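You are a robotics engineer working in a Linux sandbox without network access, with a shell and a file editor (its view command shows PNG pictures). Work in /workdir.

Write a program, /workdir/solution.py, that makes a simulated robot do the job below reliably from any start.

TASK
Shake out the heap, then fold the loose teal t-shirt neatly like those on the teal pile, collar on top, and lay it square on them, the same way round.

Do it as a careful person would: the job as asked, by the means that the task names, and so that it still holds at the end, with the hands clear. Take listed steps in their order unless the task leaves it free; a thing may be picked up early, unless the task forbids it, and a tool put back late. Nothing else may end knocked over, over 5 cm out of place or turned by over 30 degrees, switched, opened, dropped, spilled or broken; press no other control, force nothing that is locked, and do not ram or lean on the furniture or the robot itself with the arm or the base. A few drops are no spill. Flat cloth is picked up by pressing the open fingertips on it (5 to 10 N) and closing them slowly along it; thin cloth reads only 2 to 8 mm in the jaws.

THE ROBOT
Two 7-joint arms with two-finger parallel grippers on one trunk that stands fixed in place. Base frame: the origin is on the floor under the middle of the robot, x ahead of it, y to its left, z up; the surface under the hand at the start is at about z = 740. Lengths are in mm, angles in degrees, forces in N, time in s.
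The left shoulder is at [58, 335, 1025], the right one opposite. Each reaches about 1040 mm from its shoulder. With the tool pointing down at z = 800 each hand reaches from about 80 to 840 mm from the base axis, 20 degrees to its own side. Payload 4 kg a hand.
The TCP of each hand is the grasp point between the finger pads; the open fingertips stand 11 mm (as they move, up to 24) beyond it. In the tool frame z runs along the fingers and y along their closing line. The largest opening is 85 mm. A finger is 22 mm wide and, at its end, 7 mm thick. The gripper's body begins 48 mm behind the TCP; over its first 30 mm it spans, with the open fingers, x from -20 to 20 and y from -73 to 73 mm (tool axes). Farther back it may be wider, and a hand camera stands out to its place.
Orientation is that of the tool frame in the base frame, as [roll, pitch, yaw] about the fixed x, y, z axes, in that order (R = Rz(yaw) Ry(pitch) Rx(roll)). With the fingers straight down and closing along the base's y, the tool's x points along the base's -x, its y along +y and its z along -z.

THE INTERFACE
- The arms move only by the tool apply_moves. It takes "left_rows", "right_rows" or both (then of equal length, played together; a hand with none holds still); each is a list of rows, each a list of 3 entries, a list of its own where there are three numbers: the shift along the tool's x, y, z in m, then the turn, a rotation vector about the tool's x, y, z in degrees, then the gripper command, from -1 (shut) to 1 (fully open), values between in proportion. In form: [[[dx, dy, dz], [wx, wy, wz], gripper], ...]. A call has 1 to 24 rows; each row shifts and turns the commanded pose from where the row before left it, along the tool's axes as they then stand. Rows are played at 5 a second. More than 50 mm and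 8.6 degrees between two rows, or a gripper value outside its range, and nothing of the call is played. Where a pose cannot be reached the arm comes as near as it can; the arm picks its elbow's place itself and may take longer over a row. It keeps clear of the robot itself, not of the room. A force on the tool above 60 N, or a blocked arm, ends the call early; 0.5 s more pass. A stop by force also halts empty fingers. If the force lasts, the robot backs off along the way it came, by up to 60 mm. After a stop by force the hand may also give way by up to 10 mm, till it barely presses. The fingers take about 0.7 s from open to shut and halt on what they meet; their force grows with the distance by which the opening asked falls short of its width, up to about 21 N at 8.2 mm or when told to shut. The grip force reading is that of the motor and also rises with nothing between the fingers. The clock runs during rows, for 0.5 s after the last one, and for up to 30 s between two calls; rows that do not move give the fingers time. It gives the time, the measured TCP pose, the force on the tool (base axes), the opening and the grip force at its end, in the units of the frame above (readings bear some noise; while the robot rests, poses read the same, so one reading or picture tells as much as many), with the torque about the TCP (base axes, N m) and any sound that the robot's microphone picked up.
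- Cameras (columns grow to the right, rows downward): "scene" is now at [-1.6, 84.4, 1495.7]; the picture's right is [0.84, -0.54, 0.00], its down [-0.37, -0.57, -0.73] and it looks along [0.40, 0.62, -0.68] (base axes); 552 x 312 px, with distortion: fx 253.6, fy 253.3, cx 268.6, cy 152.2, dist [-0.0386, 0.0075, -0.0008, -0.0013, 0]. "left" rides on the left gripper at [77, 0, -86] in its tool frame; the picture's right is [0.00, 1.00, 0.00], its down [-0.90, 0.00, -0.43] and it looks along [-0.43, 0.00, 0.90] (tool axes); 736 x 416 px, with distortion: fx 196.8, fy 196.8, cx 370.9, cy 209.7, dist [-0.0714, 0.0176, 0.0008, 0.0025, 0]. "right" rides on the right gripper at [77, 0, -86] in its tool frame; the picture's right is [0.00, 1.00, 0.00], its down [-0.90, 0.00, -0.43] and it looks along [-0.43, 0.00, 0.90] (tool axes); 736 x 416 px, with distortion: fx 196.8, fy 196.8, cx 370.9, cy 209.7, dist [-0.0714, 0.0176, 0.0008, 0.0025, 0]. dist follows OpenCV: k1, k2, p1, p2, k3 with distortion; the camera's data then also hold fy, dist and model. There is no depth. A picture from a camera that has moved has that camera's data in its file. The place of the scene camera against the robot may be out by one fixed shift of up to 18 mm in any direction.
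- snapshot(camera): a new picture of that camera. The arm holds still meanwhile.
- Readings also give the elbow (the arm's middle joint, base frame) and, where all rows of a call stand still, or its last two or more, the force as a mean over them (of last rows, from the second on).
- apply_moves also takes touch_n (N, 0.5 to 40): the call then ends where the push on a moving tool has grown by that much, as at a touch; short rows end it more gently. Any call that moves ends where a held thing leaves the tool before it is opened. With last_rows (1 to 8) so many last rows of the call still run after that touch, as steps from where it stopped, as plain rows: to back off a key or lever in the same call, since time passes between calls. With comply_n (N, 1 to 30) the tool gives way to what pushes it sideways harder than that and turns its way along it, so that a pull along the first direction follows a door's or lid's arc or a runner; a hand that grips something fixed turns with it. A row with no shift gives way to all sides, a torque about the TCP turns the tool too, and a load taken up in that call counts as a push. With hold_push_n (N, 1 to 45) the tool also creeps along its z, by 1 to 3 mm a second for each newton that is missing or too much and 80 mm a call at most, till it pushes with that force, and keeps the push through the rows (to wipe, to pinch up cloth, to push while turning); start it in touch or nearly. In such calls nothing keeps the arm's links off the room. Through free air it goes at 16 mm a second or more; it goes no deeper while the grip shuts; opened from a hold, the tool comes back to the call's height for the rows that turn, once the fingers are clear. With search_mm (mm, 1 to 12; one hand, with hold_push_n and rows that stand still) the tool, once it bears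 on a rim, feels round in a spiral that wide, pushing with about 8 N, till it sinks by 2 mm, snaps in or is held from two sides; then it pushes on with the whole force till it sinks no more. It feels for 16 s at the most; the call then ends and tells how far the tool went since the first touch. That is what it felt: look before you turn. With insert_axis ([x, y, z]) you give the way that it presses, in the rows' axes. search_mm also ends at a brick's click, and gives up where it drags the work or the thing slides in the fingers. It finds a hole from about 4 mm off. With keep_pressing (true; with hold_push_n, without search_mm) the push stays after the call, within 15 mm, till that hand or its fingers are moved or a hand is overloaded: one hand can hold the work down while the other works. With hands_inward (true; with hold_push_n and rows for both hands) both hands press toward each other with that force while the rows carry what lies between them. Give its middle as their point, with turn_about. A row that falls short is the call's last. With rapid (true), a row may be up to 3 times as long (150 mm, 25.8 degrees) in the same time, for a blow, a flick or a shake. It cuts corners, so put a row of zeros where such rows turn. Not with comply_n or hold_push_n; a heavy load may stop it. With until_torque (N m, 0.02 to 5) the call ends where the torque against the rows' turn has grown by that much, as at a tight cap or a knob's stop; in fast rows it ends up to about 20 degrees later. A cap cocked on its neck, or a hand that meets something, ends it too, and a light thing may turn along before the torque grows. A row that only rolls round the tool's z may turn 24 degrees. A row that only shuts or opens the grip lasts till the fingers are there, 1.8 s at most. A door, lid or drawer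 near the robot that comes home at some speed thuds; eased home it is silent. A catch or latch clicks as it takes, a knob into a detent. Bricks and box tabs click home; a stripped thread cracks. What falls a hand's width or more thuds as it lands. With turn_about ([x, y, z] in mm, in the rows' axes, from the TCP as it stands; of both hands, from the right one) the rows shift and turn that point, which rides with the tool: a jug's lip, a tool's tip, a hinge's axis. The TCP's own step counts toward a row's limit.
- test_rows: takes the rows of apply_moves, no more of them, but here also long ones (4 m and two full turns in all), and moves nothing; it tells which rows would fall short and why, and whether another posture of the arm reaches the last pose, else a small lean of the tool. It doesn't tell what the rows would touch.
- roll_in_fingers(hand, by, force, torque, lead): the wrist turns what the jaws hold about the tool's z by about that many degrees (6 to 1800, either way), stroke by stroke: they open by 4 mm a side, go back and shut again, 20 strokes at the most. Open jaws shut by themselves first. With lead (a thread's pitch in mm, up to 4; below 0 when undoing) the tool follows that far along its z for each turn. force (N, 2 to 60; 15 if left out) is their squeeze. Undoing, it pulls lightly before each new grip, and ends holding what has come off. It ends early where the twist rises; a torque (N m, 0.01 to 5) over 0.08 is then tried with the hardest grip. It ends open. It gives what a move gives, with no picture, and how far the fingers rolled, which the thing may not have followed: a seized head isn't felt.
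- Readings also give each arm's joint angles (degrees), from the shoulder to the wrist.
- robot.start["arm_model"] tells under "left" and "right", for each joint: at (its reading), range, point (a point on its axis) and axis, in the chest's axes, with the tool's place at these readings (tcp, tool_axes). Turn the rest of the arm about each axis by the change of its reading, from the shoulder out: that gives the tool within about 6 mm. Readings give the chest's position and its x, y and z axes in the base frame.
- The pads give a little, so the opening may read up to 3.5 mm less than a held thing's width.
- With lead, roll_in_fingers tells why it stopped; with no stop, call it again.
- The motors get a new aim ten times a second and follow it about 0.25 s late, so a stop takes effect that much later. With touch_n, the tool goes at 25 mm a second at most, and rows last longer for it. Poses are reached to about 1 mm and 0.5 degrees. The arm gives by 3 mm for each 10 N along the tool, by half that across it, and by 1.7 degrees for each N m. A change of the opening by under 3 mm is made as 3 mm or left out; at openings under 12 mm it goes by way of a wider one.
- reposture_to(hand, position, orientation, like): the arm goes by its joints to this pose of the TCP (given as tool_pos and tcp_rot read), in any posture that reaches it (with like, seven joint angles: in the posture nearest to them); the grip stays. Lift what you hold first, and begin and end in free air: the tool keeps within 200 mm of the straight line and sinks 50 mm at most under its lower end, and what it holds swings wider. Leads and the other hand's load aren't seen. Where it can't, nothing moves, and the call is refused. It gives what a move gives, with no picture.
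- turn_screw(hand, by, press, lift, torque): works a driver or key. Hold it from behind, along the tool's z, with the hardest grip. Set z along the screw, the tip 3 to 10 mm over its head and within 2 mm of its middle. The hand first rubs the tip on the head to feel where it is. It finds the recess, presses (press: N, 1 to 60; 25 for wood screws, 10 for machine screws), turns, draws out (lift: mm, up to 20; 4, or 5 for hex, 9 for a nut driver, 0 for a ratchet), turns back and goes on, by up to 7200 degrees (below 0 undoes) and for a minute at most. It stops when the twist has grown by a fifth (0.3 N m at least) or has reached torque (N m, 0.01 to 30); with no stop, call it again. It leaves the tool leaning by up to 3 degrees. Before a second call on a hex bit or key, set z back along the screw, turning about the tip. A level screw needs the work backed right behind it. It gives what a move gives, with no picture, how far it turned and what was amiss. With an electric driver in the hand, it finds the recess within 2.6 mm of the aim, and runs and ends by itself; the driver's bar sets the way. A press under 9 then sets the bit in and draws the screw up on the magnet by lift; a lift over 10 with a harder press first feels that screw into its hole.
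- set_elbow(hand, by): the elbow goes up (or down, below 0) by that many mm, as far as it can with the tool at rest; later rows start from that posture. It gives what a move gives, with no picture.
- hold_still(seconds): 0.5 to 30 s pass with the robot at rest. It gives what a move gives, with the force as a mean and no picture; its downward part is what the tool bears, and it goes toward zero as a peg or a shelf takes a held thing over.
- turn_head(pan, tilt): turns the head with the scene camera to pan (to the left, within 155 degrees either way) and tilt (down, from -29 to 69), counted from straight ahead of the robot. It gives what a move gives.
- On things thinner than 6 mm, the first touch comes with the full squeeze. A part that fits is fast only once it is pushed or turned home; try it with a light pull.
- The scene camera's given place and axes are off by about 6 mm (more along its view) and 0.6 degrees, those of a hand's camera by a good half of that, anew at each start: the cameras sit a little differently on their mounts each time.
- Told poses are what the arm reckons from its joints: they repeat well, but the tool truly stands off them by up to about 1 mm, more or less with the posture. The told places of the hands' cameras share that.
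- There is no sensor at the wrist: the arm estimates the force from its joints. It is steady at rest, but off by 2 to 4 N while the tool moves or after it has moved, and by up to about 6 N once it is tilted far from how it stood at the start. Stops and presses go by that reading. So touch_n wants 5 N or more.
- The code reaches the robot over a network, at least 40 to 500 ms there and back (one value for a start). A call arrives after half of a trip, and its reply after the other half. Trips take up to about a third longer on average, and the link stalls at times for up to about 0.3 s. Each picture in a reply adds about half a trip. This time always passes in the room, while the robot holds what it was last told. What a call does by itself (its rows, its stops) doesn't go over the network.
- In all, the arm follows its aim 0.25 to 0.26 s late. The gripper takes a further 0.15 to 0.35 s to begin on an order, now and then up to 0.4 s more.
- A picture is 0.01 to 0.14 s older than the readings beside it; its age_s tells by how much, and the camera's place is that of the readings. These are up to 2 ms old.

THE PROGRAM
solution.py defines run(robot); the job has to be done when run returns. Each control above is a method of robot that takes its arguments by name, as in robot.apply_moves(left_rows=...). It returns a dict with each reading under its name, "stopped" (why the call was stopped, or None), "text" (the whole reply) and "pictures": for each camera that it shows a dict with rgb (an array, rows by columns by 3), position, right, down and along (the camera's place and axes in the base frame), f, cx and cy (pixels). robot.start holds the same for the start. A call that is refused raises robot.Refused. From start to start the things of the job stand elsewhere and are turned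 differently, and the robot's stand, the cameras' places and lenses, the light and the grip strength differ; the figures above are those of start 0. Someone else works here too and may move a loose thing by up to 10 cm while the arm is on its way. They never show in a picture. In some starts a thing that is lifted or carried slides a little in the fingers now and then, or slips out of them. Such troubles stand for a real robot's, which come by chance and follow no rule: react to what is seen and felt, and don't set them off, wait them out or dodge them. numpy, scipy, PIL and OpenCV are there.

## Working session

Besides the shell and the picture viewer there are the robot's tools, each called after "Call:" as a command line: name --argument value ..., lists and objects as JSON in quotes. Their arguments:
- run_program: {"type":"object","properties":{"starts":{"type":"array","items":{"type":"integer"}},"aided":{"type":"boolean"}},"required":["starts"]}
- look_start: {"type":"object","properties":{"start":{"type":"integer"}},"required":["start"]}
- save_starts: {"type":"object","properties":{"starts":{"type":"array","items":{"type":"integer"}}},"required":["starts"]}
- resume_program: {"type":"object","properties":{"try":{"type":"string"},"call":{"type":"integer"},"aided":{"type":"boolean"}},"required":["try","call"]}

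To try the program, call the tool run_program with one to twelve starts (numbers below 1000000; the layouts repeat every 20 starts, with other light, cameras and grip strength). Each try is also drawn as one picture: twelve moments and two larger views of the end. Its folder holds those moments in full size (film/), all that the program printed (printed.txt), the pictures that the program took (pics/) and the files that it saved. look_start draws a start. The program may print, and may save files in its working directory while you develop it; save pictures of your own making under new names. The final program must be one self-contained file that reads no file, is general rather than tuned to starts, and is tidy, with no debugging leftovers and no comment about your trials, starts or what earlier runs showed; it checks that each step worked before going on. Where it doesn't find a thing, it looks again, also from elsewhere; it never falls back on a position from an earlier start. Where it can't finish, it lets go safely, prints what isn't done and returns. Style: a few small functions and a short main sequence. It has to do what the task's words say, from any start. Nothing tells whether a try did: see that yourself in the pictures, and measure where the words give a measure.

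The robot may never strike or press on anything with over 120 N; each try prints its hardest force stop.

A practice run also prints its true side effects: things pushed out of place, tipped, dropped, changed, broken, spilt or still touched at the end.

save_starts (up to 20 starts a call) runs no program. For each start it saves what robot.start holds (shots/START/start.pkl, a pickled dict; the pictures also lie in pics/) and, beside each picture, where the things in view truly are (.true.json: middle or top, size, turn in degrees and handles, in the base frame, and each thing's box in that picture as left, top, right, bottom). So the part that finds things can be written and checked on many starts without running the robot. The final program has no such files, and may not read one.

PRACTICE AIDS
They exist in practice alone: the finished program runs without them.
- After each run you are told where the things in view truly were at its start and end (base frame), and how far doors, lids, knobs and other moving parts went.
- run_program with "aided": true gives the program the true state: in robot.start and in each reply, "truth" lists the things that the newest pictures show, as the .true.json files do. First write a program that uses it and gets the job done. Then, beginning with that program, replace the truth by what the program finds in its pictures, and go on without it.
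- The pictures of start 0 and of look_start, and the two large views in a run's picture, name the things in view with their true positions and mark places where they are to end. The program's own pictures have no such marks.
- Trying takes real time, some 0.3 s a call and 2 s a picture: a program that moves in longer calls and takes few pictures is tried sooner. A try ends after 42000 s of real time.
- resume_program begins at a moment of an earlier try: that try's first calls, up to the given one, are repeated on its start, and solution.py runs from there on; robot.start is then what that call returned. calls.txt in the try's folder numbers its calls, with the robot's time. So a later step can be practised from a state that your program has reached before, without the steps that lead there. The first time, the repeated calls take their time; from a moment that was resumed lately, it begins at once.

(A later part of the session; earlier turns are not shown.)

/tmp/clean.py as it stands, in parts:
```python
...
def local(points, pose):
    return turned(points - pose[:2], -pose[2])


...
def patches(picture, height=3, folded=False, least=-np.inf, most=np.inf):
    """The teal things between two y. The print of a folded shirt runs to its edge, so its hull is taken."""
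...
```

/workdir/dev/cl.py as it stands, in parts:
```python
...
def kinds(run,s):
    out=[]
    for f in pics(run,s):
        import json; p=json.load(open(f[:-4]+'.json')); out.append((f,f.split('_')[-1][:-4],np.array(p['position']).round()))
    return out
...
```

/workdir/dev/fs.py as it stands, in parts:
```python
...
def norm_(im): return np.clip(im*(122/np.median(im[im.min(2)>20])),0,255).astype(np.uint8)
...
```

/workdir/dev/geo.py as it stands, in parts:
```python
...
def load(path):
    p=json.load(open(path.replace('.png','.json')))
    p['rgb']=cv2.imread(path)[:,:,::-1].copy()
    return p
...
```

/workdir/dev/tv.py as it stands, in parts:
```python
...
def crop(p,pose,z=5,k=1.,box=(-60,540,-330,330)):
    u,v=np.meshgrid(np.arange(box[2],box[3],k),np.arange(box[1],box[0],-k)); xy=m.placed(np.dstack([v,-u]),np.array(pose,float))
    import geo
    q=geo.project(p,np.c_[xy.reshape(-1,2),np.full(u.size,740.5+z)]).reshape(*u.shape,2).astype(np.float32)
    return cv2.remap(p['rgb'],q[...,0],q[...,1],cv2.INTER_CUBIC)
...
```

View /tmp/a1.jpg

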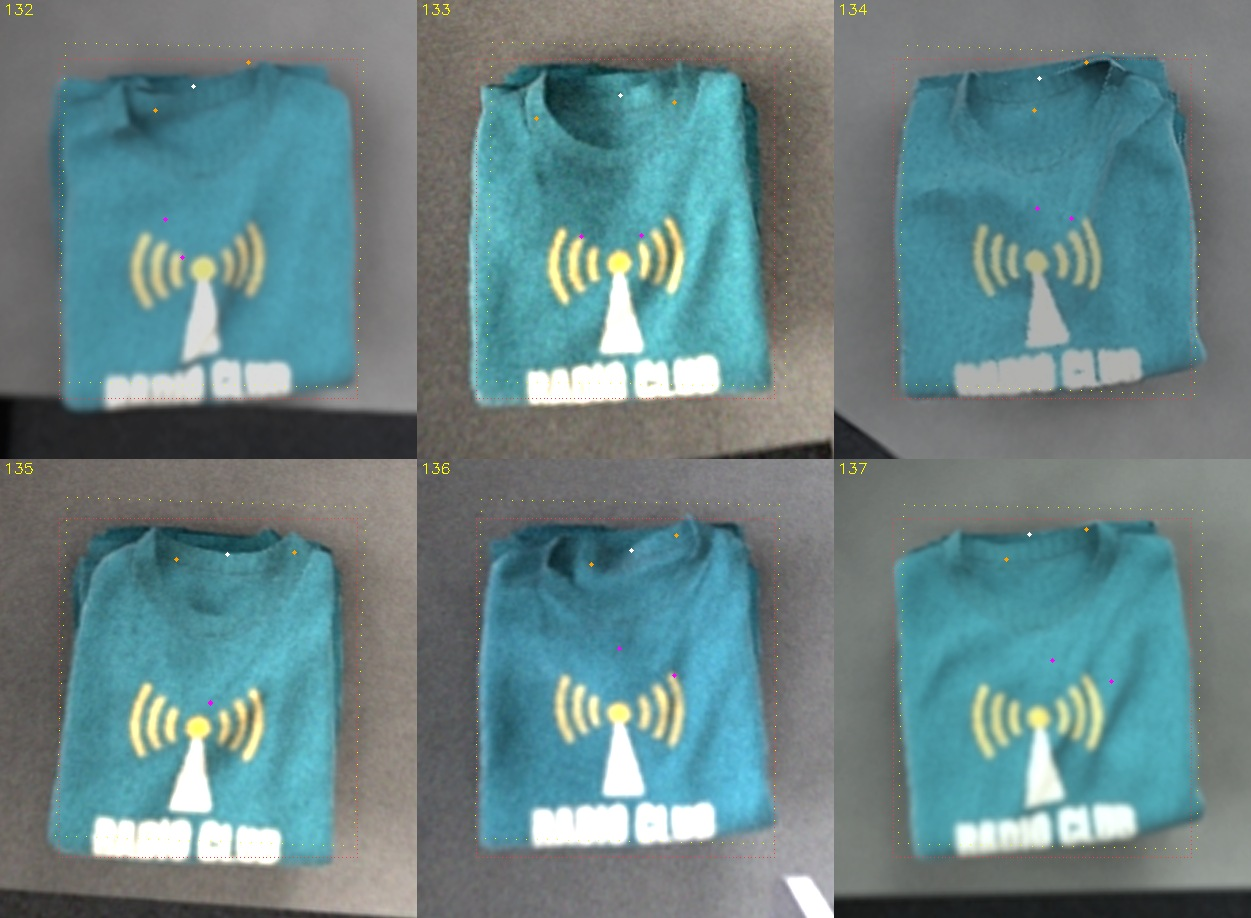

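View /tmp/a2.jpg

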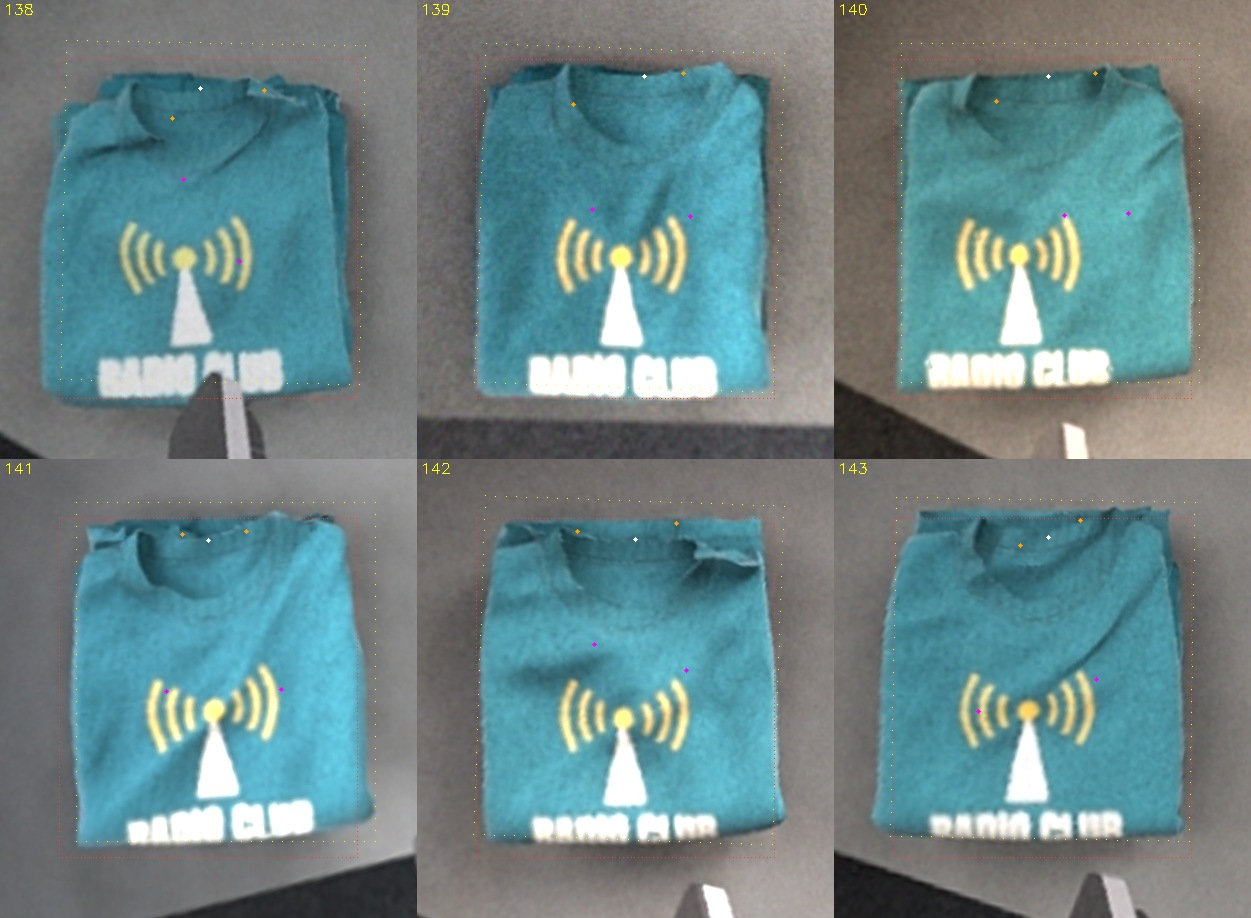

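```bash
cd /workdir/dev; cat > ed.py <<'E'
# edges of the finished stack in the true frame of the top pile shirt (215 x 244)
import sys,glob,tv,numpy as np,e22
m=tv.m
for s,(mid,c,neck,top,low,st) in e22.D.items():
    pose=np.array([top[0],top[1],top[2]+90.])
    f=sorted(glob.glob(f'/workdir/runs/022_start{s}/pics/*_left.png'))[-1]
    ps=m.patches(tv.load(f),50); p=min(ps,key=lambda p:np.linalg.norm(p.centre-pose[:2]))
    r=m.local(p.rim,pose); lo,hi=r.min(0),r.max(0)
    print(s,'size',np.ptp(r,axis=0).round(),'beyond: fold',round(-122-lo[0]),'collar',round(hi[0]-122),'right',round(-107.5-lo[1]),'left',round(hi[1]-107.5),'| pile moved',None if st is None else (round(float(np.hypot(top[0]-st[0],top[1]-st[1]))),top[2]-st[2]))
E
python ed.py; cd ..; grep -h -v -E "Shaken|^The (shirt|sides)" runs/022_start*/printed.txt | sort | uniq -c | head; for s in 137 140 143; do echo $s; grep -i -c -E "left the tool|slip|dropped|thud" runs/022_start$s/calls.txt; done; head -3 runs/022_start140/calls.txt | cut -c1-250; ls runs/022_start140; cat dev/fs.py dev/tr.py
```

```text
132 size [251. 221.] beyond: fold 11 collar -4 right -2 left 8 | pile moved (12, 3)
133 size [245. 217.] beyond: fold 4 collar -3 right -3 left 6 | pile moved (9, 3)
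134 size [247. 223.] beyond: fold -1 collar 4 right 8 left 0 | pile moved (8, 5)
135 size [245. 212.] beyond: fold 6 collar -5 right -10 left 7 | pile moved (13, 4)
136 size [238. 212.] beyond: fold -7 collar 1 right -2 left -2 | pile moved (9, 0)
137 size [243. 221.] beyond: fold 0 collar -1 right 6 left 0 | pile moved None
138 size [240. 226.] beyond: fold 5 collar -9 right -4 left 14 | pile moved (9, 3)
139 size [238. 212.] beyond: fold -3 collar -4 right -4 left 1 | pile moved (10, 4)
140 size [234. 213.] beyond: fold -6 collar -5 right 1 left -2 | pile moved (22, 5)
141 size [239. 216.] beyond: fold -9 collar 3 right 9 left -8 | pile moved (11, 2)
142 size [234. 221.] beyond: fold -11 collar 2 right 7 left -1 | pile moved (9, 3)
143 size [236. 224.] beyond: fold -16 collar 8 right -7 left 16 | pile moved (11, 2)
137
0
140
0
143
0
1 1.3 s turn_head
2 5.3 s apply_moves
3 7.0 s set_elbow
calls.txt
film
film.png
pics
printed.txt
solution.py
# fs.py RUN s[.attempt].. : flat, side1, strip, packet, lift, laid
import sys,cl,tv,cv2,numpy as np,os
m=tv.m; run=sys.argv[1]; rows=[]
def norm_(im): return np.clip(im*(122/np.median(im[im.min(2)>20])),0,255).astype(np.uint8)
def stages(run,s):
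    K=cl.kinds(run,s); out=[]
    for i,(f,c,p) in enumerate(K):
        if c=='right':
            j=i+1
            while j<len(K) and not (K[j][1]=='left' and abs(K[j][2][1]-231)<9 and K[j][2][2]>1320): j+=1
            out.append((K[i-3:i],K[i],K[i+1:j]))
    return out
if __name__=='__main__':
  for a in sys.argv[2:]:
    s,n=(a+'.-1').split('.')[:2]; pre,r,post=stages(run,s)[int(n)]; T=[]
    for f,c,p in pre:
        im=norm_(tv.crop(tv.load(f),(535,-10,90),5,2.,(-70,530,-290,290))); cv2.putText(im,a+' '+os.path.basename(f)[:3],(3,14),0,.5,(255,255,0)); T.append(im)
    pk=[post[0]]+[k for k in post if k[1]=='left' and k[2][2]<1000][-1:]
    c0=post[0][2]
    for f,c,p in pk:
        im=norm_(tv.crop(tv.load(f),(c0[0]-35,c0[1],90),12,1.,(-150,150,-140,140))); cv2.putText(im,os.path.basename(f)[:3],(3,14),0,.5,(255,255,0)); T.append(im)
    T+=[T[-1]*0]*(5-len(T)); rows.append(np.hstack(T))
  cv2.imwrite('/tmp/a.jpg',np.vstack(rows)[...,::-1],[1,92])
# tr.py RUN s.. : scene sightings of the transfer, rectified
import sys,cl,tv,cv2,numpy as np,os,fs
m=tv.m; run=sys.argv[1]; rows=[]
for a in sys.argv[2:]:
    s,n=(a+'.-1').split('.')[:2]; pre,r,post=fs.stages(run,s)[int(n)]; T=[]
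    i=[k for k,e in enumerate(post) if e[1]=='scene']; pf=post[i[0]-1]
    pic=tv.load(pf[0]); found=[(p,m.pile_pose(p)) for p in m.patches(pic,33,True,215) if p.face_up]; pile=min(found,key=lambda f:abs(f[1][1]-360))[1]
    txt=[]
    for k,z in [(i[0]-1,33)]+[(k,41 if k==i[0] else 77) for k in i]+[(i[-1]+1,55)]:
        f=post[k][0]; pic=tv.load(f); im=fs.norm_(tv.crop(pic,pile,z,1.25,(-165,185,-145,145))); cv2.putText(im,a+' '+os.path.basename(f)[:3],(3,14),0,.5,(255,255,0)); T.append(im)
        P=[p for p in m.patches(pic,z,True,pile[1]-147,pile[1]+170) if p.face_up]
        if P: txt.append('%s a%d'%(m.print_place(P[0],pile).round(),len(P[0].print)*6.25))
        O=m.mirrored([(-118,104),(118,104)]); cv2.polylines(im,[np.int32(np.c_[145-O[:,1],185-O[:,0]]/1.25)],True,(255,60,60))
    print(a,pile.round(),' | '.join(txt))
    T=T[:-1]+[T[-1]*0]*(6-len(T))+T[-1:]; rows.append(np.hstack(T))
cv2.imwrite('/tmp/a.jpg',np.vstack(rows)[...,::-1],[1,92])
```

View /workdir/runs/022_start138/film.png

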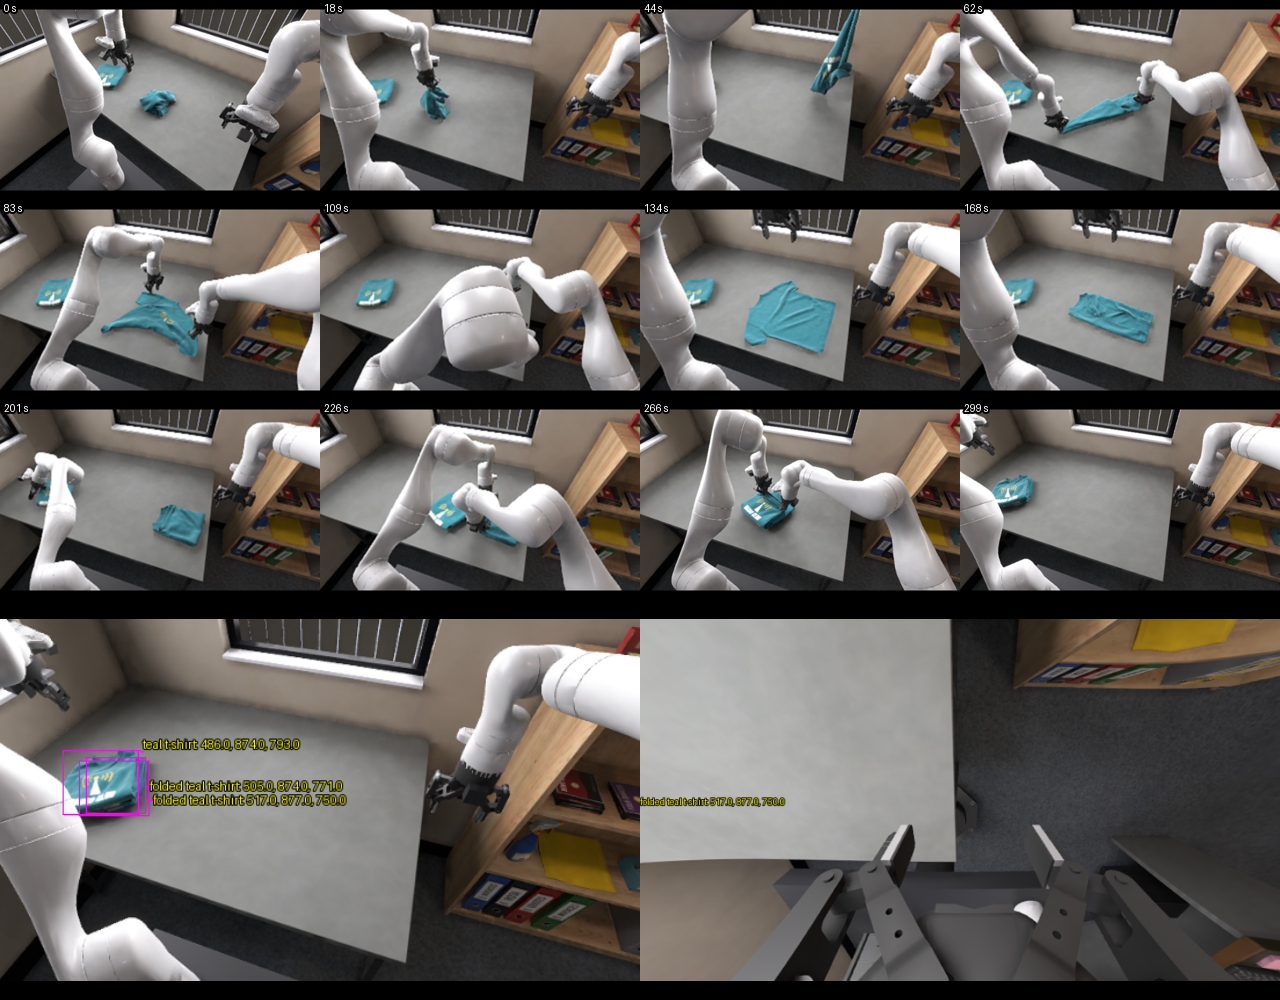

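```bash
cd /workdir/dev; python tr.py 022 140.0; cp /tmp/a.jpg /tmp/a1.jpg; cat cl.py | head -40; cat lt2.py | head -30; ls ../runs/022_start143/pics/*_left.png | wc -l
```

```text
140.0 [502. 357. -19.] [-13.   5.] a5768 | [-13.  15.] a6318 | [-40.  26.] a6212 | [-28.  14.] a7312 | [-7.  4.] a6018
# clean-run helper: the lay pictures of a start with the hold that came before each
import sys,glob,tv,cv2,numpy as np,pickle,os
m=tv.m
def pics(run,s): return sorted(f for f in glob.glob(f'/workdir/runs/{run}_start{s}/pics/*.png') if '/000_' not in f)
def kinds(run,s):
    out=[]
    for f in pics(run,s):
        import json; p=json.load(open(f[:-4]+'.json')); out.append((f,f.split('_')[-1][:-4],np.array(p['position']).round()))
    return out
if __name__=='__main__':
    for f,c,p in kinds(sys.argv[1],sys.argv[2]): print(os.path.basename(f),p)
# lt2.py RUN starts: table of all the lays of a clean run (also after fresh attempts)
import sys,cl,tv,cv2,numpy as np,pickle,os
m=tv.m; run=sys.argv[1]; A={}
for s in sys.argv[2:]:
    L=[l.strip() for l in open(f'/workdir/runs/{run}_start{s}/printed.txt')]
    K=cl.kinds(run,s); seq=['start']
    for l in L:
        if l.startswith('Shaken'): seq.append(l.split()[-1])
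        elif 'afresh' in l: seq.append('start')
    high=[i for i,(f,c,p) in enumerate(K) if c=='left' and abs(p[1]-231)<9 and p[2]>1320]
    drop={j for i,(f,c,p) in enumerate(K) if c=='right' for j in (i-1,i-2)}
    K=[K[i] for i in high if i not in drop]; A[s]=[]
    if len(K)!=len(seq): print('!!',s,len(K),len(seq))
    for n,(f,c,p) in zip(seq,K):
        pic=tv.load(f); P=m.patches(pic,3,most=600)
        P=max(P,key=lambda q:q.area); pose,sc=m.fit(P,m.SHIRT)
        e=(m.misfit(P,m.SHIRT,pose)[0],m.misfit(P,m.TRUNK,pose)[1],m.misfit(P,m.BODY,pose)[1],m.misfit(P,m.YOKE,pose)[1])
        A[s].append((n,f,pose,sc,e,P.area,P.face_up))
        print(s,len(A[s])-1,n.ljust(6),'up  ' if P.face_up else 'down',pose.round(),'%.2f'%sc,'out %d trunk %d body %d yoke %d'%e,int(P.area/1000),flush=True)
pickle.dump(A,open('/tmp/lt_%s_%s.pkl'%(run,sys.argv[2]),'wb'))
53
```

View /tmp/a1.jpg

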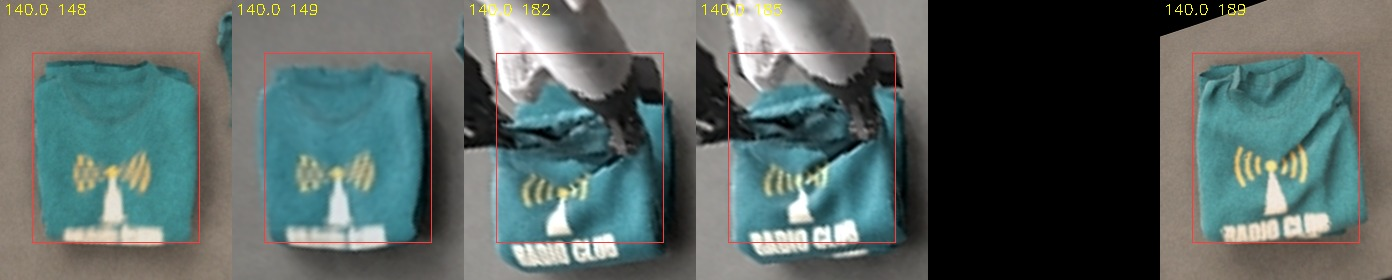

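```bash
cd /workdir/dev; cat > s143.py <<'E'
import cl,tv,cv2,numpy as np,fs,os
m=tv.m; T=[]
for s in (143,):
    K=[k for k in cl.kinds('022',s) if k[1]=='left' and abs(k[2][1]-231)<9 and k[2][2]>1320]
    for f,c,p in K:
        im=fs.norm_(tv.crop(tv.load(f),(535,-10,90),5,4.,(-130,560,-320,320))); cv2.putText(im,os.path.basename(f)[:3],(3,14),0,.5,(255,255,0)); T.append(im)
T+=[T[0]*0]*(-len(T)%9); cv2.imwrite('/tmp/a.jpg',np.vstack([np.hstack(T[i:i+9]) for i in range(0,len(T),9)])[...,::-1],[1,90])
E
python s143.py; cd ..; cmp solution.py runs/022_start143/solution.py && echo "solution.py is the file that ran"; grep -n -E "open\(|import |truth|note\(|pickle|imwrite" solution.py; grep -n -i -E "#.*(run [0-9]|start [0-9]|trial|debug|earlier)" solution.py; cat runs/022_start*/calls.txt | awk '{$1="";$2="";$3="";print}' | sort | uniq -c | sort -rn | head
```

```text
solution.py is the file that ran
7:import cv2
8:import numpy as np
9:from numpy.linalg import norm
10:from scipy.interpolate import CubicHermiteSpline
11:from scipy.spatial.transform import Rotation
   2268    apply_moves
    358    snapshot
     91    set_elbow
     12    turn_head
Traceback (most recent call last):
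  File "/workdir/dev/s143.py", line 1, in <module>
    import cl,tv,cv2,numpy as np,fs,os
  File "/workdir/dev/fs.py", line 3, in <module>
    m=tv.m; run=sys.argv[1]; rows=[]
                ~~~~~~~~^^^
IndexError: list index out of range
```

View /tmp/a.jpg

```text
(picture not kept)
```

```bash
cd /workdir/dev; python s143.py 022 && echo ok
```

```text
ok
```

View /tmp/a.jpg

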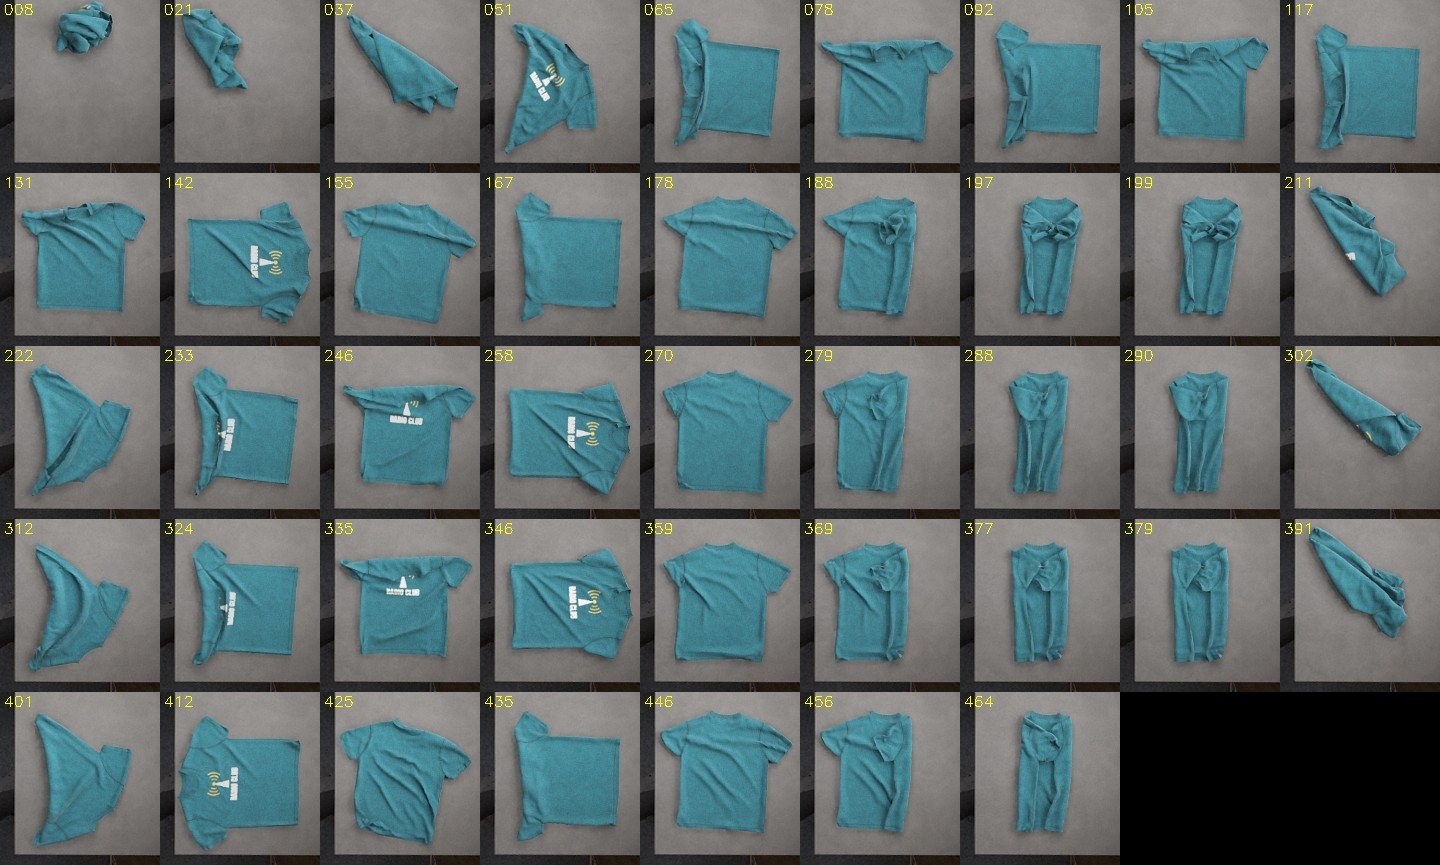

